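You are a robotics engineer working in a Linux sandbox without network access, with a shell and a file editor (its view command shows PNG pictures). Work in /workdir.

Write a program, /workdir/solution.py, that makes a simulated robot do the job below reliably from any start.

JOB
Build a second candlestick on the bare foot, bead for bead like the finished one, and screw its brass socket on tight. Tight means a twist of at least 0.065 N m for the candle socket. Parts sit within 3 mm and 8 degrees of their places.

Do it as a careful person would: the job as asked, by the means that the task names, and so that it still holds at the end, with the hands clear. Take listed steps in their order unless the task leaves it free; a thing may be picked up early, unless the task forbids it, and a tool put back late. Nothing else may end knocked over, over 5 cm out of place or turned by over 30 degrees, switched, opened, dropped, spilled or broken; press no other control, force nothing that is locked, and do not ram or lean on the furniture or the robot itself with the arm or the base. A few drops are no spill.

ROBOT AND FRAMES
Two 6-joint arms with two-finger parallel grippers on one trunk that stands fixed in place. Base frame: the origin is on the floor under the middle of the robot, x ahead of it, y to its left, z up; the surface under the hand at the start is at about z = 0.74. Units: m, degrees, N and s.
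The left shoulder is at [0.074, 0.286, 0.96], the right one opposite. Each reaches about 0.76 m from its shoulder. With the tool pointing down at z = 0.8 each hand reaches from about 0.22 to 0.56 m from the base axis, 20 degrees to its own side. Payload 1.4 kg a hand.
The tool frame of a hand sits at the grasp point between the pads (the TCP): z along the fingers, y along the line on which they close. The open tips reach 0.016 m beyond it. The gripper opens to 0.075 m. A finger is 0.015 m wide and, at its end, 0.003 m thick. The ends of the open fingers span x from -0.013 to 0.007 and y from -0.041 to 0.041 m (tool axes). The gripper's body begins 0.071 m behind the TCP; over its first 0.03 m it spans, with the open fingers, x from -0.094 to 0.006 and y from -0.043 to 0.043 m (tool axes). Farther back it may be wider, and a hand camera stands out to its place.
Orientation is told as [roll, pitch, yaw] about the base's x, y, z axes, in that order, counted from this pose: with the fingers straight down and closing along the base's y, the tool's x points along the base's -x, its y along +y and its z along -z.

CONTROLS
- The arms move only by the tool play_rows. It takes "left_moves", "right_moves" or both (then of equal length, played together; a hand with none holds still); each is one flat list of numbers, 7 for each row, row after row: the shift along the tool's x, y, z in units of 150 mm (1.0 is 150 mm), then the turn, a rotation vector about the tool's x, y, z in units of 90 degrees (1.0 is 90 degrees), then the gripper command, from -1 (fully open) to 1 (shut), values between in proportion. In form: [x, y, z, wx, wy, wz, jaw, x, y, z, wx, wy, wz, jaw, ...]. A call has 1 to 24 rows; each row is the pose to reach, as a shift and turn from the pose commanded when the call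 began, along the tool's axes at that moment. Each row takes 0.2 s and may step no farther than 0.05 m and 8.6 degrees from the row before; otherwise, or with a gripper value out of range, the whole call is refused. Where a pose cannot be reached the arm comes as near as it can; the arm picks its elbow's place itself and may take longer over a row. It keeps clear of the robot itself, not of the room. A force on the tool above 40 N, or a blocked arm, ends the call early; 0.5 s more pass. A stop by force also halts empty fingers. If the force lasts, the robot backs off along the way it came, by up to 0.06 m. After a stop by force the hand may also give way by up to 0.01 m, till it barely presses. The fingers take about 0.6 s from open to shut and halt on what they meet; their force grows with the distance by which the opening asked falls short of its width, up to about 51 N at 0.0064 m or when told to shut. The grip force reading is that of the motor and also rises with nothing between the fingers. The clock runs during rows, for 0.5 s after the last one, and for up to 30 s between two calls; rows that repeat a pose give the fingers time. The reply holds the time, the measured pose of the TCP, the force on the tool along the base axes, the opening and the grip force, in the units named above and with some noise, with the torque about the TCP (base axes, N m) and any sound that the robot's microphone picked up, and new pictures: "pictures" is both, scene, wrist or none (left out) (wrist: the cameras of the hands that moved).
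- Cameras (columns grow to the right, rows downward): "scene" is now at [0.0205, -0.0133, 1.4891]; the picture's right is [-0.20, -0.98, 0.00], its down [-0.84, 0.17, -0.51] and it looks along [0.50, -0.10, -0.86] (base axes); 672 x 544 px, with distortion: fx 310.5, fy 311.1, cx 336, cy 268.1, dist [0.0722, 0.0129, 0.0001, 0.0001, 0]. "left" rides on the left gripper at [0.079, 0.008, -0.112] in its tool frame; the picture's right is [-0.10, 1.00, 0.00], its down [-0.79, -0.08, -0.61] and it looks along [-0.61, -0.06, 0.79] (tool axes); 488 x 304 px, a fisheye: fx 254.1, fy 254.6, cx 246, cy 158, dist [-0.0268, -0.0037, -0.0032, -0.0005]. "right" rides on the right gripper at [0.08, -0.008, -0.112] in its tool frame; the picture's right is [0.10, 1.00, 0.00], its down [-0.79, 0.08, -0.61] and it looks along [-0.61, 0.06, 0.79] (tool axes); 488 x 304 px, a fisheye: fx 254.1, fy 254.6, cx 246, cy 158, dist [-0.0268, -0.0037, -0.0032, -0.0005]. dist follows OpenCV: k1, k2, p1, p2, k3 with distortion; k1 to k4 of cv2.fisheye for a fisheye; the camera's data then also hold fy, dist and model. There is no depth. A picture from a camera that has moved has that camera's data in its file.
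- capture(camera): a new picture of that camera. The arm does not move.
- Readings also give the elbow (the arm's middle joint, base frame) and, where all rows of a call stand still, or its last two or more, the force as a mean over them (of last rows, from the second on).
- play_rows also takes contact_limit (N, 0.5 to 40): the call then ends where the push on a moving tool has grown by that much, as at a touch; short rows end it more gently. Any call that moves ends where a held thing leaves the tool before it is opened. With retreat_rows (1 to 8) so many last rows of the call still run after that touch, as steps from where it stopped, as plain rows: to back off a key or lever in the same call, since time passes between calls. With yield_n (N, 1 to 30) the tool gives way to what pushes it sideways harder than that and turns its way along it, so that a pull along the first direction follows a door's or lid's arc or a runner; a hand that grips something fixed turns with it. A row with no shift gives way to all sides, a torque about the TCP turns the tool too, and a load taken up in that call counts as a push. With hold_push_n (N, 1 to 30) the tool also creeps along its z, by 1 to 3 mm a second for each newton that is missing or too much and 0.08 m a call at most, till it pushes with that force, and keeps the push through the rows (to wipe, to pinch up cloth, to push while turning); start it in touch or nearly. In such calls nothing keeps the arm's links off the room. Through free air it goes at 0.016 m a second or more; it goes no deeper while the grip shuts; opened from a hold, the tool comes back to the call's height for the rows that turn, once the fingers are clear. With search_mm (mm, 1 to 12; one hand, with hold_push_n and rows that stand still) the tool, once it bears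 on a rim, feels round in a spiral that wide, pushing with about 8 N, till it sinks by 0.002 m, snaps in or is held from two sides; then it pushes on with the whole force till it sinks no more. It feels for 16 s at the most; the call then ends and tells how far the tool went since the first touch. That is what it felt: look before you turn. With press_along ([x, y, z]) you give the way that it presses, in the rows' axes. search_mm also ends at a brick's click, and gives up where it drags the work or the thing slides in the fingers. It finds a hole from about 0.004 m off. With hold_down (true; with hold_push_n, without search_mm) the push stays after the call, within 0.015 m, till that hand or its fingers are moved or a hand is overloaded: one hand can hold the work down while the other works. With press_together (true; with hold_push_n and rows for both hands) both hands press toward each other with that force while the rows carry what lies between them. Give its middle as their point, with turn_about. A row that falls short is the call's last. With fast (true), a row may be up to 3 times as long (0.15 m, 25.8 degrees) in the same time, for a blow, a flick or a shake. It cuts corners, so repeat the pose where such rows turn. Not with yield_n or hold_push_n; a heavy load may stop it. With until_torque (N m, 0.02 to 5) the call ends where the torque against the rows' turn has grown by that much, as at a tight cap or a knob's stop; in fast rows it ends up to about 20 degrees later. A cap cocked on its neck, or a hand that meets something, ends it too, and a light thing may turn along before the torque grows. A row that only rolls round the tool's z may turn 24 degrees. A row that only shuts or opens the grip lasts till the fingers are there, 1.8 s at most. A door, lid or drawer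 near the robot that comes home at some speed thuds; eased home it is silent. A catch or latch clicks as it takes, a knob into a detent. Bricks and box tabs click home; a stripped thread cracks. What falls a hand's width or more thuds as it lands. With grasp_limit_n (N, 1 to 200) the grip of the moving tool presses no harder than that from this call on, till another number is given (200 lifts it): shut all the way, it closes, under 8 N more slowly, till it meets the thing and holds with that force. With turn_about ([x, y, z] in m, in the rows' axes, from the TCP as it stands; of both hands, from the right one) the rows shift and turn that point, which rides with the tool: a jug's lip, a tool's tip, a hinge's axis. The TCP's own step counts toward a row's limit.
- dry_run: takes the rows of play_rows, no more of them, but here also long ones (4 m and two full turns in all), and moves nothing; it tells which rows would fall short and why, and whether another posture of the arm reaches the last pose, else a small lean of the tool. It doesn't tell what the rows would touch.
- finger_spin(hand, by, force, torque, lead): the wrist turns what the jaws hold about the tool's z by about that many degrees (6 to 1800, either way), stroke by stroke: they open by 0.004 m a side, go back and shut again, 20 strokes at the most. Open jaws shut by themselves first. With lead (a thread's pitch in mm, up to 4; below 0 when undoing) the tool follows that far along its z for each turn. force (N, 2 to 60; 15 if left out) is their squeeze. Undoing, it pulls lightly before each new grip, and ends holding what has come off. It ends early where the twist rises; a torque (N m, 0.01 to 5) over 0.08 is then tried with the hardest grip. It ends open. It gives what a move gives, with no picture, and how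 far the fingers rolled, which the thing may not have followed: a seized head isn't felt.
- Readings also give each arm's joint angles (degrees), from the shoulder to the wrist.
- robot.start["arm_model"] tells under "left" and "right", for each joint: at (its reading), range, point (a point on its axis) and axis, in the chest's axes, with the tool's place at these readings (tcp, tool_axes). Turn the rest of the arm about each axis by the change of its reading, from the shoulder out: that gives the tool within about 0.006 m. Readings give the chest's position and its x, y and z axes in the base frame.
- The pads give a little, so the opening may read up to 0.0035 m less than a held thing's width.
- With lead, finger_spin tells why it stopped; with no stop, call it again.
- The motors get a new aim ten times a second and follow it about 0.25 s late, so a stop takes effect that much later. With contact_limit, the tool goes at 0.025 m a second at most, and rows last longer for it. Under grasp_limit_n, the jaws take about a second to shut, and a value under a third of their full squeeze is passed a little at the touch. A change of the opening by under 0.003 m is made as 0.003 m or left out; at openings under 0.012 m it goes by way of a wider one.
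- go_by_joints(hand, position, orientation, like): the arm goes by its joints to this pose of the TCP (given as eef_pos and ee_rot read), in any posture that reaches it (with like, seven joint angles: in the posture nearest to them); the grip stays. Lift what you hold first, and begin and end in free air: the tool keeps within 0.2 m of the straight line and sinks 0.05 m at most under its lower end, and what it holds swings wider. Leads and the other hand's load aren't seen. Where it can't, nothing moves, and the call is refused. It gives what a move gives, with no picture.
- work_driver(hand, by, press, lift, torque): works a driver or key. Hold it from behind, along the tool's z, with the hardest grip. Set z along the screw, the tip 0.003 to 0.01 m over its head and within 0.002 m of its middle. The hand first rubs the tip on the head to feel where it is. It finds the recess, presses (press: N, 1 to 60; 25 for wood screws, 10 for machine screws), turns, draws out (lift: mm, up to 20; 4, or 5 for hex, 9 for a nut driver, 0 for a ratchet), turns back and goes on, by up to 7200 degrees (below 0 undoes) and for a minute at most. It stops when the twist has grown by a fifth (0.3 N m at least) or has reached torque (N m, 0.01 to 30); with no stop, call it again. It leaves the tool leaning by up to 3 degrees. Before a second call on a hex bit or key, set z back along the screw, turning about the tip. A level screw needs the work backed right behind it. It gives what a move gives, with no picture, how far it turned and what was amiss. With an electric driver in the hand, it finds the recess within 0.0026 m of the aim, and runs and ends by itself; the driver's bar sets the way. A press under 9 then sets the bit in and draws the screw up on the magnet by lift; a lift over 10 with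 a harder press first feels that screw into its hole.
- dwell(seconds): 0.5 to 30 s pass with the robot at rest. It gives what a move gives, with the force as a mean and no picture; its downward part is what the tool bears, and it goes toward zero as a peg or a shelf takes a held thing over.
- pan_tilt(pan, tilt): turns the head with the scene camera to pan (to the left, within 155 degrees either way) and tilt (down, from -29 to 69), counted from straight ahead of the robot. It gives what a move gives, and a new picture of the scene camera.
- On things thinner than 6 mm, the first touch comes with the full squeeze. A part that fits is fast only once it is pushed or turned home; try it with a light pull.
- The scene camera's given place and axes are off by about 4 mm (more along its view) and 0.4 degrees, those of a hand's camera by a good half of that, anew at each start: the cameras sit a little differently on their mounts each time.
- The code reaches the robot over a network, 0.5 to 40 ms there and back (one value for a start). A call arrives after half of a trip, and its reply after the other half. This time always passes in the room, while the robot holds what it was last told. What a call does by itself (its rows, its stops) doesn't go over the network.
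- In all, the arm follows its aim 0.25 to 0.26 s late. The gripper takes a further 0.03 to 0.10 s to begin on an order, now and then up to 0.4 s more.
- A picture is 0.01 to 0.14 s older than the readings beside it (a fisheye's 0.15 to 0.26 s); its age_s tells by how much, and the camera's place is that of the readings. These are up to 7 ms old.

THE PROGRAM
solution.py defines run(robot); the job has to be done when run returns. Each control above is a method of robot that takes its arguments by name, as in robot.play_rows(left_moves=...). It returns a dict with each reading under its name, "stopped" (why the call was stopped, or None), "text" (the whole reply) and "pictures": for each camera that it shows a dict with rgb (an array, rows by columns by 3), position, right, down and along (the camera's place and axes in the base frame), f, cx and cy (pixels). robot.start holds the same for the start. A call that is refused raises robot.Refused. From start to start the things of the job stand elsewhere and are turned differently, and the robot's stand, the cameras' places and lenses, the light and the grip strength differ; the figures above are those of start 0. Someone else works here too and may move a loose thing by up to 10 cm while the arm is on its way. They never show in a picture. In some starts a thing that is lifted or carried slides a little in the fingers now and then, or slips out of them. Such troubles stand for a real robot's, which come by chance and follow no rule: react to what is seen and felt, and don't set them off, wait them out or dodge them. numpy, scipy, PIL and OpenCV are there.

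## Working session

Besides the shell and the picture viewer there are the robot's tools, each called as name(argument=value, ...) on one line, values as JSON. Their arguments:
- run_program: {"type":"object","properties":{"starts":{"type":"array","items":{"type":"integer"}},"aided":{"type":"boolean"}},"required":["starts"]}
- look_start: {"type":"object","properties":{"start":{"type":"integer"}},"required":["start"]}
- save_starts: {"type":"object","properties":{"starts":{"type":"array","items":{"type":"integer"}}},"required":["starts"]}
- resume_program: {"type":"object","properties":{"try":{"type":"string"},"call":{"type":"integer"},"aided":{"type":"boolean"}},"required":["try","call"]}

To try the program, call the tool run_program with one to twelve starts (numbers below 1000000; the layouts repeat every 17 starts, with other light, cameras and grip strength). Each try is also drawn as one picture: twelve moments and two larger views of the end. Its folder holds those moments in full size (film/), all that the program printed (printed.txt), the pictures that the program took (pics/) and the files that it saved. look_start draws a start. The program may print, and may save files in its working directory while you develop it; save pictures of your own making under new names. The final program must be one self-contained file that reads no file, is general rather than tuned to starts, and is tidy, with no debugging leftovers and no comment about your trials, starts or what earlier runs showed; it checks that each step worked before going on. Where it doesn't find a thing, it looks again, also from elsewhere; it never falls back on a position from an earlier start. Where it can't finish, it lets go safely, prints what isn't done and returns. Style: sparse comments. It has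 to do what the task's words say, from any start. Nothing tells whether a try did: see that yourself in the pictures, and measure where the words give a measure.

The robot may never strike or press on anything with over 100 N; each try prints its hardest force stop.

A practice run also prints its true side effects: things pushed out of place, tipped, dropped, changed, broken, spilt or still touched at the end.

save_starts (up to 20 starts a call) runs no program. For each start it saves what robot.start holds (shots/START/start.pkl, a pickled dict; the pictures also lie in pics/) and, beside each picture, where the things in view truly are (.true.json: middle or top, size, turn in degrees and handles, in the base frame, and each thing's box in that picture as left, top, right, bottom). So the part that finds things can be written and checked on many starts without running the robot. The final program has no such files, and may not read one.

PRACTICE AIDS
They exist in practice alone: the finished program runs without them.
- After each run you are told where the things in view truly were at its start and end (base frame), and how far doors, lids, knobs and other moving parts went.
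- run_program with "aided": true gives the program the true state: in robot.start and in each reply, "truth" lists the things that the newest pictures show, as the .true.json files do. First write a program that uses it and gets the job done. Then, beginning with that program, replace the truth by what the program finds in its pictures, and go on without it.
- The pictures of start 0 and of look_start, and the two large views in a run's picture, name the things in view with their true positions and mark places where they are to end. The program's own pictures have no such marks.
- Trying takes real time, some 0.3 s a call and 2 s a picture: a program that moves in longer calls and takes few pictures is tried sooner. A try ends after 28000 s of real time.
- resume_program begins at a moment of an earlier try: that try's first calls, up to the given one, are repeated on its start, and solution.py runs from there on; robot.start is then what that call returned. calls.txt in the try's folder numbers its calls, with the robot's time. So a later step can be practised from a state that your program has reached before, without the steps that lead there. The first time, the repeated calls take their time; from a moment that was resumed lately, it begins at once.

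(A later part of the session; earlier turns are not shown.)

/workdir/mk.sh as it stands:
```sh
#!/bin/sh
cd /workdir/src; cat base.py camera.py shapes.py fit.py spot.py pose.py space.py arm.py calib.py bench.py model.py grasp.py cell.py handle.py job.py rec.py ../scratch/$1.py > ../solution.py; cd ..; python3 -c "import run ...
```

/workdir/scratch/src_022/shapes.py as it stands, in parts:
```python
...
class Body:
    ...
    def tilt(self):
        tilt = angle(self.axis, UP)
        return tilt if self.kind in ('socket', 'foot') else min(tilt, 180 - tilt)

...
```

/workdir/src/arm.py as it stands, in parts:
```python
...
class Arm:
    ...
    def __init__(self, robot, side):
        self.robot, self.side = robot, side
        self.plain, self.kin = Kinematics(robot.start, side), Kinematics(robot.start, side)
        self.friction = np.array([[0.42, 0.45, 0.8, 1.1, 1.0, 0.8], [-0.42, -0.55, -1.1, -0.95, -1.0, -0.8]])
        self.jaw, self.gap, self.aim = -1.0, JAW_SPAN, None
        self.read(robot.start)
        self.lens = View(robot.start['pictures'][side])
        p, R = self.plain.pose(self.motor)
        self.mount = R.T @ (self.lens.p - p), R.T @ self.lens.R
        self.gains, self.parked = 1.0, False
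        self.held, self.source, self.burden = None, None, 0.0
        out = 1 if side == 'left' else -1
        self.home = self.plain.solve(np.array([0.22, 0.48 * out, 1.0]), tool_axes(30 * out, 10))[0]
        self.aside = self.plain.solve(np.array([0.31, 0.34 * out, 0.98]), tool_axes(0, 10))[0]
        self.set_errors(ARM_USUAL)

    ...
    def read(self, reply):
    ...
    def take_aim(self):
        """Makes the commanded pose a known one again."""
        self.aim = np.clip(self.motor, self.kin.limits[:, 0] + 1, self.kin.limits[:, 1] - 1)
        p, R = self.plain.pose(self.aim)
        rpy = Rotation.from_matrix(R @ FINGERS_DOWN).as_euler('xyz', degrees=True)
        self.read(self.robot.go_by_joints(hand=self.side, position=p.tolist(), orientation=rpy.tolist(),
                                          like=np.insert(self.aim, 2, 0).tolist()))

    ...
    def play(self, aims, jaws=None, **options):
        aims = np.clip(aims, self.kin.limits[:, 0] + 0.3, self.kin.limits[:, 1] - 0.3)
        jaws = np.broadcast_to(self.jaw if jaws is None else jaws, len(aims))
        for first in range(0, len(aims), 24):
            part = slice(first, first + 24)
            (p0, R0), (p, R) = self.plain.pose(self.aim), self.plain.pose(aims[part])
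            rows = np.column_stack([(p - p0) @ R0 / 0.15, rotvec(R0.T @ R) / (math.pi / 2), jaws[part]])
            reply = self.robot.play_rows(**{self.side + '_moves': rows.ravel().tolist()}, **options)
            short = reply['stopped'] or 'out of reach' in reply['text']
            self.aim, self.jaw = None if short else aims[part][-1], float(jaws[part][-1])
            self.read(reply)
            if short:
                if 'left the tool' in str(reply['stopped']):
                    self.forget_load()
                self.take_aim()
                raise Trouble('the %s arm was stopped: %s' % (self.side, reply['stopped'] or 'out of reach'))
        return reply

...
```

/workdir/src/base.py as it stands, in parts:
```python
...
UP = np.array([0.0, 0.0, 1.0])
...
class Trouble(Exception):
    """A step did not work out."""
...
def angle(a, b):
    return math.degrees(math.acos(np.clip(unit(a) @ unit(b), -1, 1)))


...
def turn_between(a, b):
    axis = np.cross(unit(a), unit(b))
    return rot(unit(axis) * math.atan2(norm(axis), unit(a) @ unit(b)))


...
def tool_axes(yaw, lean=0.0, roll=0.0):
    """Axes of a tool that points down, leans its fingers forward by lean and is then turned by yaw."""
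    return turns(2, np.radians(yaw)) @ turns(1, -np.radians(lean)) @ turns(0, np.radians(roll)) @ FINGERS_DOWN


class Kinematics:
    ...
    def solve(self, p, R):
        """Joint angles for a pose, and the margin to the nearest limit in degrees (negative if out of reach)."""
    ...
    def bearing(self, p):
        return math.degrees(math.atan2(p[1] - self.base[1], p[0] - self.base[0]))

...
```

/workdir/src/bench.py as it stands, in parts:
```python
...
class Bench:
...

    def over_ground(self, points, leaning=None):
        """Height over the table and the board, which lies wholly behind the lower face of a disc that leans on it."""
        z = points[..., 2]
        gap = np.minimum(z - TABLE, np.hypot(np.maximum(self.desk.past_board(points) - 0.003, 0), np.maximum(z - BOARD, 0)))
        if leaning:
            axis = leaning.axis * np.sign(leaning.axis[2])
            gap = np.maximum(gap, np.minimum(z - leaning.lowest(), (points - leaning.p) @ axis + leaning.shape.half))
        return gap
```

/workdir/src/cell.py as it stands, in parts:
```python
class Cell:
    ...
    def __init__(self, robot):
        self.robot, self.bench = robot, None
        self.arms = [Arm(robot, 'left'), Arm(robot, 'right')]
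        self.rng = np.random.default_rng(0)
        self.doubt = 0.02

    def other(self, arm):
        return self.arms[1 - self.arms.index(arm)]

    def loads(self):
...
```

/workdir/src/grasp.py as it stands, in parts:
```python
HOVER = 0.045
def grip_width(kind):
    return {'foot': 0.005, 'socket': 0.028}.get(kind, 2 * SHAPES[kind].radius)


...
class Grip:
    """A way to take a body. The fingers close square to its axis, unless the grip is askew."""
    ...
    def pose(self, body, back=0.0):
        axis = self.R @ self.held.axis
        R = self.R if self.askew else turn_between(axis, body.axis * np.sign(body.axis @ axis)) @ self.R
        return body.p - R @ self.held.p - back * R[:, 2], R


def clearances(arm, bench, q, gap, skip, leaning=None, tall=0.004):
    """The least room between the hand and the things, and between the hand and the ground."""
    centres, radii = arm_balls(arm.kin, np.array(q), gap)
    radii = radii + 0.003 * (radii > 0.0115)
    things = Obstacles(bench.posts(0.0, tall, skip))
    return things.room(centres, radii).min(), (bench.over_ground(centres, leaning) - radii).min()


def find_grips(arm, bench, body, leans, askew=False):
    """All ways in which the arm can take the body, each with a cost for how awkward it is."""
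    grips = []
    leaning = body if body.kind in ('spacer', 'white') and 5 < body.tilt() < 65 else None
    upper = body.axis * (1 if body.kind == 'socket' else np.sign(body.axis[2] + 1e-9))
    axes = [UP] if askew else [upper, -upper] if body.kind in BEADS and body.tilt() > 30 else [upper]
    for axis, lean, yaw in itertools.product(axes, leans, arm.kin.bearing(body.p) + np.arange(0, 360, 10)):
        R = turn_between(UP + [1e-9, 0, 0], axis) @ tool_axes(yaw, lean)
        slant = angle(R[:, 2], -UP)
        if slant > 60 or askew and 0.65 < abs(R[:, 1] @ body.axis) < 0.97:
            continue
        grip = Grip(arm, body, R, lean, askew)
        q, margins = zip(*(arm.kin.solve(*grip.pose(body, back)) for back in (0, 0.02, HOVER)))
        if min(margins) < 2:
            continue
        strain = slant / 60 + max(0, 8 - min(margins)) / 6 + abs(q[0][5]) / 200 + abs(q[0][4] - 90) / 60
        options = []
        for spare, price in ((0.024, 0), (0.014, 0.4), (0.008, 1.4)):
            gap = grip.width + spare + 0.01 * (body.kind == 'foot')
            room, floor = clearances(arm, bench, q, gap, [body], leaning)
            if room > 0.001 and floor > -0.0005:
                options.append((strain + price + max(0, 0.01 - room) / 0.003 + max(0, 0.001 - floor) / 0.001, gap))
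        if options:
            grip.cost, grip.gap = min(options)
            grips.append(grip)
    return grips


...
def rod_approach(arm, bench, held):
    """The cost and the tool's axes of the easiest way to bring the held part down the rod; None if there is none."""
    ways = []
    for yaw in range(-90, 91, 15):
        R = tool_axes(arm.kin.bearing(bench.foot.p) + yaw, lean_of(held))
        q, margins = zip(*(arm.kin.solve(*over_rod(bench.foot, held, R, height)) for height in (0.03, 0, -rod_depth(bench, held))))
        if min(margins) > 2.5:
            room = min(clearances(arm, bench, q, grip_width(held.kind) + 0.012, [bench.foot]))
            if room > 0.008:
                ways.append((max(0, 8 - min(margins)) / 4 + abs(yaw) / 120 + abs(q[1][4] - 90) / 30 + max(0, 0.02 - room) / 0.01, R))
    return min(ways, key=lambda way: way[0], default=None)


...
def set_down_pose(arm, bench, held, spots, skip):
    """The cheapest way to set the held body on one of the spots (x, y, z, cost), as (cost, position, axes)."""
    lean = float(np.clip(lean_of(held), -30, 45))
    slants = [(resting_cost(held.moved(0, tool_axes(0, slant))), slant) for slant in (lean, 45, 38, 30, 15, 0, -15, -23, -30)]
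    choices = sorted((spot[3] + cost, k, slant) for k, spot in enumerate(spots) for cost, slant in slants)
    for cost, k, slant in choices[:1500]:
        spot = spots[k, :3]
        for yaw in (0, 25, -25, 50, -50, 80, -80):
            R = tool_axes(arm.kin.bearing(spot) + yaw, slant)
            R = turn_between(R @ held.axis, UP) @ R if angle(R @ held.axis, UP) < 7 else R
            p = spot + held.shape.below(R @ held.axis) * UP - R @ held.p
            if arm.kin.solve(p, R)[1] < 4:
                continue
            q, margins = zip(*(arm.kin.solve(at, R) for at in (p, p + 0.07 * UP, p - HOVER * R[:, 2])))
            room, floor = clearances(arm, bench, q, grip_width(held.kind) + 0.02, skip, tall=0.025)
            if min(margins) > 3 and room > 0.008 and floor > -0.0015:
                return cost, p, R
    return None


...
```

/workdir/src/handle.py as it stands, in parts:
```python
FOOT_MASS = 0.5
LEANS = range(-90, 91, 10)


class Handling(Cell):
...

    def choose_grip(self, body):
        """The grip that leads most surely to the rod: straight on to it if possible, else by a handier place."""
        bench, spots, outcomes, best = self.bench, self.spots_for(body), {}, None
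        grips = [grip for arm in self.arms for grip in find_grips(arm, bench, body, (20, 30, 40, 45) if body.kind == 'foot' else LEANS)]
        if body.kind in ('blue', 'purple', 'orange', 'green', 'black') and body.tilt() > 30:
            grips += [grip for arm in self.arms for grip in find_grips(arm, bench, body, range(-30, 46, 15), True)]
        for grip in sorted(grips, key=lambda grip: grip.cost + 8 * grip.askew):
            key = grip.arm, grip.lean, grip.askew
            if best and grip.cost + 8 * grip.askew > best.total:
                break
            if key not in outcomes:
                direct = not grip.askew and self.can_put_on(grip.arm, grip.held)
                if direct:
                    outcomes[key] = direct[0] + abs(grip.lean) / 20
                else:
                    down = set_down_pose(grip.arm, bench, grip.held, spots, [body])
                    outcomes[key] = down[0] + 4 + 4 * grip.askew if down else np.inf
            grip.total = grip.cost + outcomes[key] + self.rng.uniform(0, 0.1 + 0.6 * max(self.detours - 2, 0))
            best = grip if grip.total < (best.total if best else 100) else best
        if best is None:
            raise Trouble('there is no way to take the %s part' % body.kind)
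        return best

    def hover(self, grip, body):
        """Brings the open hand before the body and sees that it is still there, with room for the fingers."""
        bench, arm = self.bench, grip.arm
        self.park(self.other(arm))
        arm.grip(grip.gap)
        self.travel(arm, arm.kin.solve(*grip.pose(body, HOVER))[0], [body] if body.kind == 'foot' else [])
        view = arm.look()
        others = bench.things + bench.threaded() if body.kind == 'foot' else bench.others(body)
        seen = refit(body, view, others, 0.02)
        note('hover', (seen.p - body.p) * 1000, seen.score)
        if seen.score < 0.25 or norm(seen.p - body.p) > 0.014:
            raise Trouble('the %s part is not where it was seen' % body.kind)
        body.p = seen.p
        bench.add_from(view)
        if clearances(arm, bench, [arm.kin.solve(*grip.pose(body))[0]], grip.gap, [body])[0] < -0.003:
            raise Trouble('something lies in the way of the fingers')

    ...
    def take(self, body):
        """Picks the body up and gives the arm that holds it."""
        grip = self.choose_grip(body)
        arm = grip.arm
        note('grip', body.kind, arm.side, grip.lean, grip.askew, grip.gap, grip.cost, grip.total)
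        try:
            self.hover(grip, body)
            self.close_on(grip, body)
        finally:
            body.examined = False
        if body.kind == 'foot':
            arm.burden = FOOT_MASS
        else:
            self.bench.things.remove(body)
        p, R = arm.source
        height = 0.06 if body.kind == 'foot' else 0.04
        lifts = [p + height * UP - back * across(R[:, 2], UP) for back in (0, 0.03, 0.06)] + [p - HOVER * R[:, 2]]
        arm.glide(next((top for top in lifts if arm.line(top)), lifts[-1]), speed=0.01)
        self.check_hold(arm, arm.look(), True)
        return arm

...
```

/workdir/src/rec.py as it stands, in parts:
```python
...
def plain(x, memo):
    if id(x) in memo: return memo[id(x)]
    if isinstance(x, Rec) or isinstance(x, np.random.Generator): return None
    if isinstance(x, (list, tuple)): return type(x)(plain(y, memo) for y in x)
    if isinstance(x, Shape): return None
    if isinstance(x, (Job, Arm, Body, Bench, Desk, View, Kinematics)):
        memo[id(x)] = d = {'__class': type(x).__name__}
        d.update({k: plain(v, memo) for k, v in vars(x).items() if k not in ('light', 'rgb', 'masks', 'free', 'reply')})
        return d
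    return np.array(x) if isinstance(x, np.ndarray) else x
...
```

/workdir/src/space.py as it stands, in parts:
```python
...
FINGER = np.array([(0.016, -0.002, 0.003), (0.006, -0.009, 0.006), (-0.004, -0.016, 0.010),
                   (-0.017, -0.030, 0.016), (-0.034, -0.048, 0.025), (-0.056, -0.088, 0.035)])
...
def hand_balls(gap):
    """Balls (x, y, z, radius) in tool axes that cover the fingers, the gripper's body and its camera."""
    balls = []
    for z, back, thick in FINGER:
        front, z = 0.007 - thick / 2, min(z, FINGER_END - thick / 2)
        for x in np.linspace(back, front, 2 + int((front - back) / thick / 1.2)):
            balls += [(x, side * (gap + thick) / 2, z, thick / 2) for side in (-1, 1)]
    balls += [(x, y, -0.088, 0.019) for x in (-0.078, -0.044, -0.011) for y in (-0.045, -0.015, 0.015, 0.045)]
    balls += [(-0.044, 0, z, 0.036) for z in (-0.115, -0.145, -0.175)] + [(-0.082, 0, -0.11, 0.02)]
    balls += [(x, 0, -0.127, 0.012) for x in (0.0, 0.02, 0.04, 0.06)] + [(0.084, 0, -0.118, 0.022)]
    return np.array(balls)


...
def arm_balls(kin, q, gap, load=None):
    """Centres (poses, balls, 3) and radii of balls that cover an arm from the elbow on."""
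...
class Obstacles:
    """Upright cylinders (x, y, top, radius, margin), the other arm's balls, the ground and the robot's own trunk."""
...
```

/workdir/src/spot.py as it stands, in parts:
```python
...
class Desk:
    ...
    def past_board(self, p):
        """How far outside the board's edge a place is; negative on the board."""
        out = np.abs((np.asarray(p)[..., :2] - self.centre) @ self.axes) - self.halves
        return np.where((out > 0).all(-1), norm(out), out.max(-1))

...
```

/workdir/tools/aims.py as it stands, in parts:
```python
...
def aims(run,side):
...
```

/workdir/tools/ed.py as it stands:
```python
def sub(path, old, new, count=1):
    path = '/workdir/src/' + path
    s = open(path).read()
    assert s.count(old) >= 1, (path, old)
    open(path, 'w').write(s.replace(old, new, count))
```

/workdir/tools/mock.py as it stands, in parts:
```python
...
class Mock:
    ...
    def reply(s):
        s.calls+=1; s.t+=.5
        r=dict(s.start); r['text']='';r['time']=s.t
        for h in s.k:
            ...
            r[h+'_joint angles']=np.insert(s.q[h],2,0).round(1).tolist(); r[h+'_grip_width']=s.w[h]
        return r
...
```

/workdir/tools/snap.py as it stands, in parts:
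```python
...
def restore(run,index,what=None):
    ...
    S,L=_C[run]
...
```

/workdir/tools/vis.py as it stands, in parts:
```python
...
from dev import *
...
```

```bash
cd /workdir && cat src/spot.py; cat scratch/h5.py; cat tools/snap.py; cat tools/troubles.sh
```

```text
def white_balance(views):
    """Gains that make the work top a neutral grey."""
    grid = np.stack(np.meshgrid(np.arange(0.25, 0.8, 0.01), np.arange(-0.35, 0.4, 0.01), [TABLE]), -1).reshape(-1, 3)
    colours = []
    for view in views:
        pixels = view.project(grid)
        seen = view.shows(pixels, 30)
        for hull in view.covered:
            seen &= depth_inside(hull, pixels) < -10
        colours.append(view.rgb[pixels[seen, 1].astype(int), pixels[seen, 0].astype(int)] / 255 + 1e-3)
    colours = np.vstack(colours)
    blueness = np.log(colours[:, 2] / colours[:, 0])
    return 0.4 / np.median(colours[blueness < np.percentile(blueness, 20) + 0.1], 0)


def colour_masks(view):
    if not hasattr(view, 'masks'):
        light = cv2.GaussianBlur(view.light, (0, 0), 0.6)
        hue, sat, value = np.moveaxis(cv2.cvtColor(light, cv2.COLOR_RGB2HSV), -1, 0)
        free = np.ones(hue.shape, np.uint8)
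        for hull in view.covered:
            cv2.fillConvexPoly(free, np.round(hull).astype(np.int32), 0)
        view.free = (cv2.erode(free, np.ones((5, 5))) > 0) & view.shows(np.indices(hue.shape[::-1]).T, 1)
        red = np.where(view.free, light[..., 0], np.median(light[view.free, 0]))
        ground = cv2.medianBlur(np.uint8(np.clip(red * 200, 1, 255)), 121 if view.fisheye else 41) / 200
        view.masks = {name: (np.abs((hue - centre + 180) % 360 - 180) < spread) & (sat > least) & (value > 0.07)
                      for name, (centre, spread, least, _) in COLOURS.items() if centre is not None}
        view.masks['white'] = (light[..., 0] > 1.27 * ground) & (sat < 0.22)
        view.masks['black'] = (value < 0.56 * ground) & (sat < 0.45) & view.free
        view.masks['board'] = (np.abs(hue - 215) < 16) & (sat > 0.15) & (sat < 0.42) & (value > 0.25)
        view.masks['table'] = (sat < 0.2) & (value > 0.26)
    return view.masks


class Patch:
    """A solid patch of colour: the rays to its hull, the ray to its middle and its radius as an angle."""

    def __init__(self, view, hull, whole):
        self.view, self.rays, self.whole = view, view.rays(hull), whole
        sight = unit(self.rays.mean(0))
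        flat = np.array(frame_of(sight))
        outline = np.float32(1000 * self.rays @ flat.T / (self.rays @ sight)[:, None])
        moments, (_, sides, _) = cv2.moments(outline), cv2.minAreaRect(outline)
        self.sight = unit(sight + np.array([moments['m10'], moments['m01']]) / moments['m00'] / 1000 @ flat)
        self.spread = math.sqrt(moments['m00'] / math.pi) / 1000 + 0.5 / view.focal[0]
        self.squat = min(sides) > 0.3 * max(sides)

    def at(self, level):
        """Its place and radius if it lies at that height."""
        far = (level - self.view.p[2]) / min(self.sight[2], -0.01)
        return self.view.p + far * self.sight, self.spread * far


def patches(view, mask):
    size = 5 if view.fisheye else 3
    kernel = cv2.getStructuringElement(cv2.MORPH_ELLIPSE, (size, size))
    filled = np.zeros(mask.shape, np.uint8)
    closed = cv2.morphologyEx(mask.astype(np.uint8), cv2.MORPH_CLOSE, kernel)
    cv2.drawContours(filled, cv2.findContours(closed, cv2.RETR_EXTERNAL, cv2.CHAIN_APPROX_SIMPLE)[0], -1, 1, -1)
    inner = cv2.erode(view.free.astype(np.uint8), np.ones((5, 5)))
    found = []
    for contour in cv2.findContours(cv2.morphologyEx(filled, cv2.MORPH_OPEN, kernel), cv2.RETR_EXTERNAL, cv2.CHAIN_APPROX_NONE)[0]:
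        hull = cv2.convexHull(contour)
        if len(hull) >= 4 and cv2.contourArea(hull) >= 4:
            solid = cv2.contourArea(contour) / cv2.contourArea(hull)
            whole = inner[contour[:, 0, 1], contour[:, 0, 0]].all() and solid > 0.88
            found += [Patch(view, hull[:, 0], whole)] if solid > 0.6 else []
    return [patch for patch in found if patch.squat and patch.sight[2] < -0.1]


def paint(view, bodies, grow):
    """The pixels that the bodies cover, grown by so many metres."""
    mask = np.zeros(view.rgb.shape[:2], np.uint8)
    for body in bodies:
        far = max((body.p - view.p) @ view.R[:, 2], 0)
        for piece in body.pieces() if far > 0.02 else []:
            hull = np.round(hull_of(view.project(piece))).astype(np.int32)
            cv2.fillConvexPoly(mask, hull, 1)
            cv2.polylines(mask, [hull], True, 1, 1 + int(2 * grow * view.focal[0] / norm(body.p - view.p)))
    return mask > 0


def loose_things(view, known, grow, desk):
    """Beads and sockets that show outside the known bodies, as (kind, place, direction, whether all in view)."""
    masks, taken, found = colour_masks(view), paint(view, known, grow), []
    for colour in COLOURS:
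        for patch in patches(view, masks[colour] & ~taken):
            kind = colour if colour != 'brass' else 'socket' if patch.at(BOARD)[1] > 0.0157 else 'spacer'
            shape = SHAPES[kind]
            p, radius = patch.at(desk.level(patch.at(BOARD + shape.half)[0]) + shape.half)
            if 0.42 < radius / shape.radius < 1.4 and desk.holds(p):
                found.append((kind, p, patch.sight @ view.R, patch.whole and radius > 0.75 * shape.radius))
                taken |= paint(view, [Body(kind, p)], 0.002)
    return found


class Desk:
    """The board and the work top round it, from a picture of the scene camera."""

    def __init__(self, view):
        masks, kernel = colour_masks(view), np.ones((3, 3))

        def patch(mask, level, within):
            count, labels = cv2.connectedComponents(cv2.morphologyEx(mask.astype(np.uint8), cv2.MORPH_OPEN, kernel), connectivity=4)
            pixels = np.argwhere(labels > 0)[:, ::-1]
            points = view.on_level(pixels, level)[:, :2]
            near = within(points)
            if near.sum() < 500:
                raise Trouble('the board is not in sight')
            names = labels[pixels[near, 1], pixels[near, 0]]
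            return np.float32(points[near][names == np.bincount(names).argmax()])

        board = patch(masks['board'], BOARD, lambda p: (np.abs(p - [0.48, 0]) < [0.33, 0.55]).all(1))
        centre, sides, turn = cv2.minAreaRect(board)
        self.centre, self.halves = np.array(centre), np.array(sides) / 2 + 0.005
        self.axes = turns(2, math.radians(turn))[:2, :2]
        self.top = hull_of(patch(masks['table'], TABLE, lambda p: (np.abs(self.past_board(p) - 0.15) < 0.145) & (p[:, 0] > 0.18)))

    def past_board(self, p):
        """How far outside the board's edge a place is; negative on the board."""
        out = np.abs((np.asarray(p)[..., :2] - self.centre) @ self.axes) - self.halves
        return np.where((out > 0).all(-1), norm(out), out.max(-1))

    def level(self, p):
        return np.where(self.past_board(p) < 0, BOARD, TABLE)

    def holds(self, p):
        return self.past_board(p) < 0.2 and depth_inside(self.top, p[None, :2])[0] > -0.005


def stands(view, desk):
    """Places of the round brass feet, the one with the most colours above it first."""
    masks = colour_masks(view)
    rows, columns = np.indices(view.free.shape)
    brass, found = masks['brass'].astype(np.float32), []
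    grid = np.stack(np.meshgrid(np.arange(0.16, 0.8, 0.003), np.arange(-0.55, 0.55, 0.003), [TABLE + 0.012], indexing='ij'), -1)[:, :, 0]
    at = np.float32(view.project(grid))
    ring = np.hypot(*(np.indices((41, 41)) - 20)) * 0.003
    inner, outer = (ring < 0.045) & (ring > 0.02), (ring > 0.051) & (ring < 0.06)
    score = cv2.filter2D(cv2.remap(brass, at[..., 0], at[..., 1], cv2.INTER_LINEAR), -1, inner / inner.sum() - outer / outer.sum())
    score[desk.past_board(grid) > 0.2] = 0
    while len(found) < 2 and score.max() > 0.4:
        p = grid[np.unravel_index(score.argmax(), score.shape)]
        score[norm(grid - p) < 0.085] = 0
        found.append(p)
    gay = np.any([masks[name] for name in ('red', 'green', 'blue', 'white', 'purple')], 0).astype(np.float32)

    def colours(p):
        at = np.float32(view.project(p + np.outer(np.linspace(0.02, 0.14, 30), UP)))
        return -cv2.remap(gay, at[:, 0], at[:, 1], cv2.INTER_LINEAR).mean()

    return sorted(found, key=colours)
import sys; sys.path.insert(0,'/workdir/tools')
from snap import *
job,L=restore(sys.argv[1],int(sys.argv[2]),'examined'); bench=job.bench
body=[b for b in bench.things if b.kind==sys.argv[3] and b.examined][-1]; print(body.p,body.axis,[(b.kind,b.p) for b in bench.things],bench.foot.p,bench.model.p,bench.model.examined,bench.model.axis)
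upper=body.axis*np.sign(body.axis[2]); leaning = body if body.kind in ('spacer', 'white') and 5 < body.tilt() < 65 else None
for arm in job.arms:
  for lean in LEANS:
    best=[]
    for yaw in arm.kin.bearing(body.p)+np.arange(0,360,10):
        R=turn_between(UP+[1e-9,0,0],upper)@tool_axes(yaw,lean); slant=angle(R[:,2],-UP)
        if slant>75: continue
        grip=Grip(arm,body,R,lean,False)
        q,m=zip(*(arm.kin.solve(*grip.pose(body,b)) for b in (0,.02,HOVER)))
        if min(m)<2: continue
        room,floor=clearances(arm,bench,q,grip.width+.008,[body],leaning)
        c,r=arm_balls(arm.kin,np.array(q),grip.width+.008); O=Obstacles(bench.posts(0,.004,[body]))
        k=np.argmin([O.room(c[:,j:j+1],r[j:j+1]).min() for j in range(len(r))]); p,R=arm.kin.pose(q[0])
        best.append((round(min(room,floor*3),4),int(yaw-arm.kin.bearing(body.p)),round(room,4),round(floor,4),k,((c[0,k]-p)@R*1000).round().tolist()))
    if best: print(arm.side,lean,len(best),*[[float(x) if np.ndim(x)==0 else x for x in b[1:]] for b in sorted(best)[::-1][:2]])
# rebuilds the Job of a try at a note index: job, L = restore('023_start0', 303)
import sys; sys.path.insert(0,'/workdir/tools')
from vis import *
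def note(*a): print(' ', *[x.round(3) if isinstance(x,np.ndarray) else x for x in a])
def versus(b): return ''
truly=tag=screwed=lambda *a,**k:''
np.set_printoptions(precision=3,suppress=True,linewidth=170)
def build(x,memo):
    if id(x) in memo: return memo[id(x)]
    if isinstance(x,(list,tuple)): return type(x)(build(y,memo) for y in x)
    if isinstance(x,dict) and '__class' in x:
        C=globals()[x['__class']]; o=memo[id(x)]=C.__new__(C)
        for k,v in x.items(): setattr(o,k,build(v,memo))
        if C is Body: o.shape=SHAPES[o.kind]
        if C is View: o.rgb=np.zeros((304,488,3) if o.fisheye else (544,672,3),np.uint8)
        if C is Job: o.rng=np.random.default_rng(0)
        return o
    return x
_C={}
def restore(run,index,what=None):
    if run not in _C: _C[run]=pickle.load(open('/workdir/runs/%s/snaps.pkl'%run,'rb')),load(run)
    S,L=_C[run]
    return build([s for s in S if s[0]<=index and what in(None,s[1])][-1][2],{}),L
def hand_view(run,index,what=None):
    """the newest hand picture at that note index, placed by the snapshot's arm"""
    job,L=restore(run,index,what)
    for a in job.arms:
        r=L[index-1][2]
        if a.side in (r.get('pictures') or {}):
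            w=View(r['pictures'][a.side],a.gains); w.arm,w.q,w.gap=a,a.q,a.width; w.truth=r.get('truth'); return job,a.place(w)
#!/bin/sh
for r in runs/$1; do echo "$r: $(grep TROUBLE $r/notes.txt | sed -E 's/^\[([0-9]+) [0-9]+s\] TROUBLE (the )?/\1 /; s/stopped in row.*hand.: //; s/; the commanded.*//; s/ +$//' | awk '{i=$1; $1=""; if ($0==p) printf ",%s", i; else printf " |%s @%s", $0, i; p=$0}' | cut -c1-700)"; done
```

```bash
cd /workdir && grep -n "no way\|examined spacer" runs/026_start15/notes.txt | head; python3 scratch/h5.py 026_start15 $(grep "no way" runs/026_start15/notes.txt | head -1 | sed -E 's/^\[([0-9]+).*/\1/') spacer; cat tools/ed.py; tools/troubles.sh '026*'; tools/troubles.sh '025*'
```

```text
46:[136 317s] examined spacer 2 [0.398 0.142 0.751] 35.0876 0.398 vs [-3.3  5.   0.1] t33
178:[340 764s] examined spacer 1 [0.579 0.163 0.755] 0.0007 0.807 vs [-3.2  4.1  0.5] t0
179:[340 764s] TROUBLE there is no way to take the spacer part 
180:[346 781s] examined spacer 1 [0.58  0.163 0.755] 0.0006 0.8281 vs [-2.2  3.7  0.5] t0
181:[346 781s] TROUBLE there is no way to take the spacer part 
182:[352 796s] examined spacer 1 [0.579 0.163 0.755] 0.0006 0.7995 vs [-3.   4.   0.5] t0
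183:[352 796s] TROUBLE there is no way to take the spacer part 
184:[358 813s] examined spacer 1 [0.579 0.163 0.755] 0.0012 0.7829 vs [-2.8  3.7  0.5] t0
185:[358 813s] TROUBLE there is no way to take the spacer part 
186:[364 831s] examined spacer 1 [0.579 0.163 0.755] 0.0009 0.8687 vs [-2.9  3.8  0.5] t0
[0.579 0.163 0.755] [0. 0. 1.] [('orange', array([0.458, 0.054, 0.761])), ('socket', array([ 0.513, -0.13 ,  0.769])), ('spacer', array([0.579, 0.163, 0.755])), ('purple', array([ 0.453, -0.162,  0.764])), ('black', array([0.513, 0.151, 0.764]))] [ 0.361 -0.243  0.822] [0.564 0.242 0.834] True [-0.  0.  1.]
left -60 2 [240.0, -0.0296, -0.0489, 48.0, [-78.0, -15.0, -88.0]] [120.0, -0.0388, -0.0489, 67.0, [84.0, -0.0, -118.0]]
left -50 4 [250.0, -0.0185, -0.0303, 41.0, [-88.0, -35.0, -56.0]] [240.0, -0.022, -0.0303, 37.0, [-27.0, -30.0, -34.0]]
left -40 4 [250.0, -0.0125, -0.0198, 37.0, [-27.0, -30.0, -34.0]] [240.0, -0.0203, -0.0198, 37.0, [-27.0, -30.0, -34.0]]
left -30 4 [250.0, -0.0108, 0.0, 37.0, [-27.0, -30.0, -34.0]] [240.0, -0.0161, 0.0, 35.0, [-48.0, -30.0, -34.0]]
left -20 4 [250.0, -0.0058, 0.0016, 35.0, [-48.0, -29.0, -34.0]] [240.0, -0.0106, 0.0016, 35.0, [-48.0, -30.0, -34.0]]
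left -10 2 [240.0, -0.001, 0.0021, 29.0, [-30.0, -25.0, -17.0]] [120.0, -0.0567, 0.0021, 61.0, [-44.0, -0.0, -175.0]]
left 20 11 [320.0, -0.0105, 0.0019, 58.0, [-11.0, 45.0, -88.0]] [30.0, -0.0122, 0.0019, 54.0, [-44.0, 45.0, -88.0]]
left 30 13 [20.0, -0.0121, 0.0015, 50.0, [-78.0, 45.0, -88.0]] [30.0, -0.0122, 0.0015, 50.0, [-78.0, 45.0, -88.0]]
left 40 15 [50.0, -0.0063, 0.0011, 42.0, [-88.0, 34.0, -56.0]] [70.0, -0.0064, 0.0011, 42.0, [-88.0, 35.0, -56.0]]
left 50 15 [70.0, -0.0002, -0.0009, 40.0, [-6.0, 29.0, -34.0]] [40.0, -0.0002, -0.0009, 42.0, [-88.0, 35.0, -56.0]]
left 60 15 [290.0, -0.0543, -0.0161, 59.0, [-44.0, 0.0, -115.0]] [300.0, -0.054, -0.0188, 59.0, [-44.0, 0.0, -115.0]]
left 70 15 [350.0, -0.0179, -0.0426, 50.0, [-78.0, 45.0, -88.0]] [340.0, -0.0317, -0.0426, 50.0, [-78.0, 45.0, -88.0]]
right 50 5 [340.0, -0.0004, -0.0009, 42.0, [-88.0, 35.0, -56.0]] [20.0, 0.0004, -0.0009, 40.0, [-6.0, 30.0, -34.0]]
right 60 9 [350.0, -0.0099, -0.025, 67.0, [84.0, -0.0, -118.0]] [340.0, 0.0014, -0.025, 28.0, [2.0, 22.0, -4.0]]
right 70 9 [350.0, -0.0098, -0.0426, 28.0, [2.0, 22.0, -4.0]] [340.0, -0.0088, -0.0426, 28.0, [2.0, 22.0, -4.0]]
def sub(path, old, new, count=1):
    path = '/workdir/src/' + path
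    s = open(path).read()
    assert s.count(old) >= 1, (path, old)
    open(path, 'w').write(s.replace(old, new, count))
runs/026_start10:  | white part is not where it was seen @195
runs/026_start11:  | right arm was stopped: the held thing left the tool @339
runs/026_start12: 
runs/026_start13:  | fingers do not get round the spacer part @140
runs/026_start14: 
runs/026_start15:  | fingers do not get round the red part @200 | there is no way to take the spacer part @340,346,352,358,364,370,376,382,388,394,400,406,412,418,423
runs/026_start16: 
runs/026_start9:  | left arm was stopped: the held thing left the tool @73 | fingers do not get round the blue part @124,143,160,177 | green part does not go on the rod @577 | green part is not on the rod @596 | right arm cannot go straight there @638 | green part is not on the rod @657 | right arm cannot go straight there @718 | green part is not on the rod @737 | fingers do not get round the green part @758 | green part is not where it was seen @819 | fingers do not get round the green part @838
runs/025_start0: 
runs/025_start3:  | there is no way to take the spacer part @163,173,181,189 | right arm was stopped: out of reach @337 | there is no way to take the spacer part @346,354
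runs/025_start4:  | right arm was stopped: the held thing left the tool @361
runs/025_start6:  | spacer part is not to be seen @287 | left arm was stopped: the held thing left the tool @421
runs/025_start7:  | a foot is not where it was seen @89
runs/025_start8:  | fingers missed the socket part @315 | socket part is not on the rod @529 | socket part is not where it was seen @535,540,544,548,553,557,561,565,569,573,578,582
```

```bash
cd /workdir && cat > scratch/h6.py <<'EOF'
import sys; sys.path.insert(0,'/workdir/tools')
from snap import *
job,L=restore(sys.argv[1],int(sys.argv[2]),'examined'); bench=job.bench
body=[b for b in bench.things if b.kind==sys.argv[3] and b.examined][-1]
upper=body.axis*np.sign(body.axis[2]); leaning = body if body.kind in ('spacer', 'white') and 5 < body.tilt() < 65 else None
res=[]
posts=bench.posts(0,.004,[body])
for arm in job.arms:
  for lean in range(-30,56,5):
   for roll in (0,):
    for yaw in arm.kin.bearing(body.p)+np.arange(0,360,5):
        R=turn_between(UP+[1e-9,0,0],upper)@tool_axes(yaw,lean); slant=angle(R[:,2],-UP)
        grip=Grip(arm,body,R,lean,False)
        q,m=zip(*(arm.kin.solve(*grip.pose(body,b)) for b in (0,.02,HOVER)))
        if min(m)<2: continue
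        room,floor=clearances(arm,bench,q,grip.width+.008,[body],leaning)
        if floor<-.002 or room<-.006: continue
        c,r=arm_balls(arm.kin,np.array(q),grip.width+.008)
        k=np.argmin([Obstacles([p]).room(c,r).min() for p in posts])
        res.append((round(room,4),round(floor,4),arm.side,lean,int(yaw-arm.kin.bearing(body.p)),round(min(m),1),np.round(posts[k],3).tolist()))
for r in sorted(res)[::-1][:14]: print(*r)
EOF
python3 scratch/h6.py 026_start15 340 spacer; for i in 163 346; do python3 scratch/h6.py 025_start3 $i spacer; done
```

```text
0.0018 0.0021 left -5 240 3.4 [0.513, 0.151, 0.778, 0.016, 0.0]
0.0015 -0.0009 right 50 24 4.5 [0.513, 0.151, 0.778, 0.016, 0.0]
0.0011 -0.0009 left 45 70 8.9 [0.564, 0.242, 0.947, 0.021, 0.004]
0.0004 -0.0009 right 50 20 7.4 [0.513, 0.151, 0.778, 0.016, 0.0]
0.0 -0.0009 right 50 345 9.1 [0.564, 0.242, 0.947, 0.021, 0.004]
-0.0002 -0.0009 right 50 15 9.3 [0.513, 0.151, 0.778, 0.016, 0.0]
-0.0002 -0.0009 left 50 70 9.7 [0.513, 0.151, 0.778, 0.016, 0.0]
-0.0002 -0.0009 left 50 40 31.2 [0.564, 0.242, 0.947, 0.021, 0.004]
-0.0003 0.0021 left -10 245 5.0 [0.513, 0.151, 0.778, 0.016, 0.0]
-0.0003 -0.0009 left 50 30 34.3 [0.564, 0.242, 0.947, 0.021, 0.004]
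-0.0004 -0.0009 right 50 340 7.2 [0.564, 0.242, 0.947, 0.021, 0.004]
-0.0004 -0.0009 right 50 335 4.2 [0.564, 0.242, 0.947, 0.021, 0.004]
-0.0004 -0.0009 left 50 35 32.9 [0.564, 0.242, 0.947, 0.021, 0.004]
-0.001 0.0021 left -10 240 5.2 [0.513, 0.151, 0.778, 0.016, 0.0]
0.0001 -0.0009 left 55 265 16.6 [0.461, -0.194, 0.774, 0.015, 0.0]
-0.0022 0.0 left 55 270 20.8 [0.461, -0.194, 0.774, 0.015, 0.0]
-0.0045 0.0007 left 55 275 25.3 [0.461, -0.194, 0.774, 0.015, 0.0]
0.0051 -0.0009 left 55 275 23.3 [0.353, -0.162, 0.918, 0.003, 0.004]
0.0042 -0.0005 left 55 280 27.0 [0.226, 0.168, 0.762, 0.013, 0.0]
0.0034 -0.0009 left 55 270 18.6 [0.353, -0.162, 0.918, 0.003, 0.004]
0.0019 0.0001 left 55 285 30.2 [0.226, 0.168, 0.762, 0.013, 0.0]
0.0013 -0.0009 left 50 270 20.0 [0.353, -0.162, 0.875, 0.017, 0.004]
-0.0002 -0.0005 left 55 290 33.0 [0.226, 0.168, 0.762, 0.013, 0.0]
-0.0008 -0.0009 left 50 275 24.0 [0.226, 0.168, 0.762, 0.013, 0.0]
-0.0023 -0.0011 left 55 295 35.6 [0.226, 0.168, 0.762, 0.013, 0.0]
-0.0028 -0.0003 left 50 280 27.1 [0.226, 0.168, 0.762, 0.013, 0.0]
-0.0041 -0.0016 left 55 300 38.0 [0.226, 0.168, 0.762, 0.013, 0.0]
-0.0047 0.0003 left 50 285 29.9 [0.226, 0.168, 0.762, 0.013, 0.0]
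-0.006 -0.0008 left 45 270 21.0 [0.226, 0.168, 0.762, 0.013, 0.0]
```

```bash
cd /workdir && cat > /tmp/e.py <<'EOF'
import sys; sys.path.insert(0,'/workdir/tools')
from ed import sub
# a stop resets what both arms were told
sub('arm.py', """                self.take_aim()
                raise Trouble('the %s arm was""", """                for arm in [self, self.partner] if reply['stopped'] else [self]:
                    arm.aim = None
                    arm.read(reply)
                    arm.take_aim()
                raise Trouble('the %s arm was""")
sub('arm.py', """            short = reply['stopped'] or 'out of reach' in reply['text']
            self.aim, self.jaw = None if short else aims[part][-1], float(jaws[part][-1])
            self.read(reply)
            if short:
""", """            self.aim, self.jaw = aims[part][-1], float(jaws[part][-1])
            self.read(reply)
            if reply['stopped'] or 'out of reach' in reply['text']:
""")
sub('arm.py', "self.gains, self.parked = 1.0, False", "self.gains, self.parked, self.partner = 1.0, False, None")
sub('cell.py', """        self.rng = np.random.default_rng(0)
        self.doubt = 0.02

    def other(self, arm):
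        return self.arms[1 - self.arms.index(arm)]
""", """        self.arms[0].partner, self.arms[1].partner = self.arms[::-1]
        self.rng = np.random.default_rng(0)
        self.doubt = 0.02
""")
import re
for f in ('cell.py','handle.py','job.py'):
    s=open('/workdir/src/'+f).read()
    s=re.sub(r'self\.other\((\w+)\)', r'\1.partner', s)
    open('/workdir/src/'+f,'w').write(s)
sub('space.py', "for z, back, thick in FINGER:\n        front", "for z, back, thick in [*FINGER, FINGER[:2].mean(0)]:\n        front")
sub('bench.py', "def over_ground(self, points, leaning=None):", "def over_ground(self, points, leaning=None, margin=0.003):")
sub('bench.py', "self.desk.past_board(points) - 0.003, 0)", "self.desk.past_board(points) - margin, 0)")
sub('grasp.py', '''"""The least room between the hand and the things, and between the hand and the ground."""''',
 '''"""The least room from the hand to the things, to the ground, and to the ground if the board is wider than it seems."""''')
sub('grasp.py', "return things.room(centres, radii).min(), (bench.over_ground(centres, leaning) - radii).min()",
 "floors = [(bench.over_ground(centres, leaning, margin) - radii).min() for margin in (0.003, 0.009)]\n    return things.room(centres, radii).min(), *floors")
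sub('grasp.py', "def find_grips(arm, bench, body, leans, askew=False):", "def find_grips(arm, bench, body, leans, step, least_room, askew=False):")
sub('grasp.py', "np.arange(0, 360, 10)):", "np.arange(0, 360, step)):")
sub('grasp.py', """            room, floor = clearances(arm, bench, q, gap, [body], leaning)
            if room > 0.001 and floor > -0.0005:
                options.append((strain + price + max(0, 0.01 - room) / 0.003 + max(0, 0.001 - floor) / 0.001, gap))
        if options:
            grip.cost, grip.gap = min(options)
""", """            room, floor, edge = clearances(arm, bench, q, gap, [body], leaning)
            if room > least_room and floor > -0.0012:
                tightness = np.maximum([0.01 - room, 0.001 - room, 0.001 - floor, min(floor, 0.001) - edge], 0) @ [330, 1000, 1000, 400]
                options.append((strain + price + tightness, gap, room))
        if options:
            grip.cost, grip.gap, grip.room = min(options)
""")
sub('grasp.py', "room = min(clearances(arm, bench, q, grip_width(held.kind) + 0.012, [bench.foot]))", "room = min(clearances(arm, bench, q, grip_width(held.kind) + 0.012, [bench.foot]))")
sub('grasp.py', "room, floor = clearances(arm, bench, q, grip_width(held.kind) + 0.02, skip, tall=0.025)", "room, floor, _ = clearances(arm, bench, q, grip_width(held.kind) + 0.02, skip, tall=0.025)")
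sub('handle.py', "LEANS = range(-90, 91, 10)\n", "")
sub('handle.py', "def choose_grip(self, body):", "def choose_grip(self, body, step, least_room):")
sub('handle.py', """        grips = [grip for arm in self.arms for grip in find_grips(arm, bench, body, (20, 30, 40, 45) if body.kind == 'foot' else LEANS)]
""", """        leans = (20, 30, 40, 45) if body.kind == 'foot' else range(-90, 91, step)
        grips = [grip for arm in self.arms for grip in find_grips(arm, bench, body, leans, step, least_room)]
""")
sub('handle.py', "find_grips(arm, bench, body, range(-30, 46, 15), True)", "find_grips(arm, bench, body, range(-30, 46, 15), step, least_room, True)")
sub('handle.py', """        if best is None:
            raise Trouble('there is no way to take the %s part' % body.kind)
        return best
""", """        return best
""")
sub('handle.py', """        grip = self.choose_grip(body)
""", """        grip = self.choose_grip(body, 10, 0.001) or self.choose_grip(body, 5, -0.003)
        if grip is None:
            raise Trouble('there is no way to take the %s part' % body.kind)
""")
sub('handle.py', "grip.gap, [body])[0] < -0.003:", "grip.gap, [body])[0] < min(grip.room - 0.002, -0.003):")
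EOF
python3 /tmp/e.py && sed -i "s/vars(x).items() if k not in ('light', 'rgb', 'masks', 'free', 'reply')/vars(x).items() if k not in ('light', 'rgb', 'masks', 'free', 'reply')/" src/rec.py && ./mk.sh e14 && cat > scratch/h7.py <<'EOF'
import sys,time; sys.path.insert(0,'/workdir/tools')
from snap import *
job,L=restore(sys.argv[1],int(sys.argv[2]),'examined'); bench=job.bench
job.arms[0].partner,job.arms[1].partner=job.arms[::-1]
body=[b for b in bench.things if b.kind==sys.argv[3] and b.examined][-1]
for a in ((10,.001),(5,-.003)):
    t=time.time(); g=job.choose_grip(body,*a)
    print(a, round(time.time()-t,1), g and (g.arm.side,g.lean,g.askew,g.gap,round(g.cost,2),round(g.total,2),round(g.room,4),g.R[:,2].round(2)))
EOF
head -20 tools/vis.py; python3 scratch/h7.py 026_start15 340 spacer; python3 scratch/h7.py 025_start3 163 spacer;  python3 scratch/h7.py 025_start3 346 spacer; grep -n "grip spacer\|grip red" runs/026_start13/notes.txt runs/026_start15/notes.txt
```

```text
import sys; sys.path[:0]=['/workdir/tools']
from dev import *
G=src('base','camera','shapes','fit','spot','pose','space','arm','calib','bench','model','grasp','cell','handle','job'); globals().update(G)
KIND={'blue r':'blue','brass ':'spacer','red bi':'red','white ':'white','green ':'green','orange':'orange','candle ':'socket','purple':'purple','black ':'black','candles':'foot'}
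def kind(t): return next((v for k,v in KIND.items() if t['name'].startswith(k)),None)
def overlay(v,bodies,size=300,half=None,reach=2):
    c=v.project(bodies[0].p); half=half or 1.35*max(bodies[0].shape.radius,bodies[0].shape.half)/norm(bodies[0].p-v.p)*v.focal[0]+4
    s=size/2/half; M=np.array([[s,0,size/2-s*c[0]],[0,s,size/2-s*c[1]]])
    im=cv2.warpAffine((255*(v.rgb/255.)**.7).astype(np.uint8),M,(size,size),flags=cv2.INTER_CUBIC)
    for b in bodies:
        pts,nr,mi,st,rim=sightings(b,v,reach); px=v.project(pts)
        for p,n,m,k in zip(px,nr,mi,st):
            cv2.circle(im,tuple(((M[:,:2]@p+M[:,2])*16).astype(int)),14,(0,255,0),-1,cv2.LINE_AA,4)
            if k>.3*np.median(st): cv2.circle(im,tuple(((M[:,:2]@(p+m*n)+M[:,2])*16).astype(int)),14,(255,0,255),-1,cv2.LINE_AA,4)
    return im
(10, 0.001) 0.6 None
(5, -0.003) 2.3 ('left', -5, False, np.float64(0.04), np.float64(5.47), np.float64(10.07), np.float64(0.0005), array([ 0.06,  0.06, -1.  ]))
(10, 0.001) 1.9 None
(5, -0.003) 6.7 None
(10, 0.001) 1.2 ('left', 60, False, np.float64(0.034), np.float64(5.88), np.float64(11.33), np.float64(0.0063), array([-0.3 , -0.57, -0.76]))
(5, -0.003) 4.5 ('left', 55, False, np.float64(0.05), np.float64(4.8), np.float64(9.84), np.float64(0.0033), array([-0.35, -0.36, -0.86]))
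runs/026_start13/notes.txt:35:[125 309s] grip spacer left -40 False 0.05 0.5801 5.5434
runs/026_start13/notes.txt:44:[147 352s] grip spacer left -40 False 0.05 1.3451 6.2879
runs/026_start13/notes.txt:54:[168 401s] grip spacer left 60 False 0.05 1.294 6.595
runs/026_start13/notes.txt:64:[190 461s] grip spacer right 0 False 0.05 0.0247 0.1675
runs/026_start13/notes.txt:82:[215 520s] grip red right 0 False 0.054 0.0214 0.0385
runs/026_start13/notes.txt:160:[342 804s] grip spacer right 0 False 0.05 0.0232 0.0582
runs/026_start15/notes.txt:47:[136 317s] grip spacer right 0 False 0.05 1.2604 1.3841
runs/026_start15/notes.txt:77:[178 414s] grip red right 0 False 0.054 0.6139 0.6662
runs/026_start15/notes.txt:86:[207 472s] grip red right 0 False 0.054 0.614 0.7473
```

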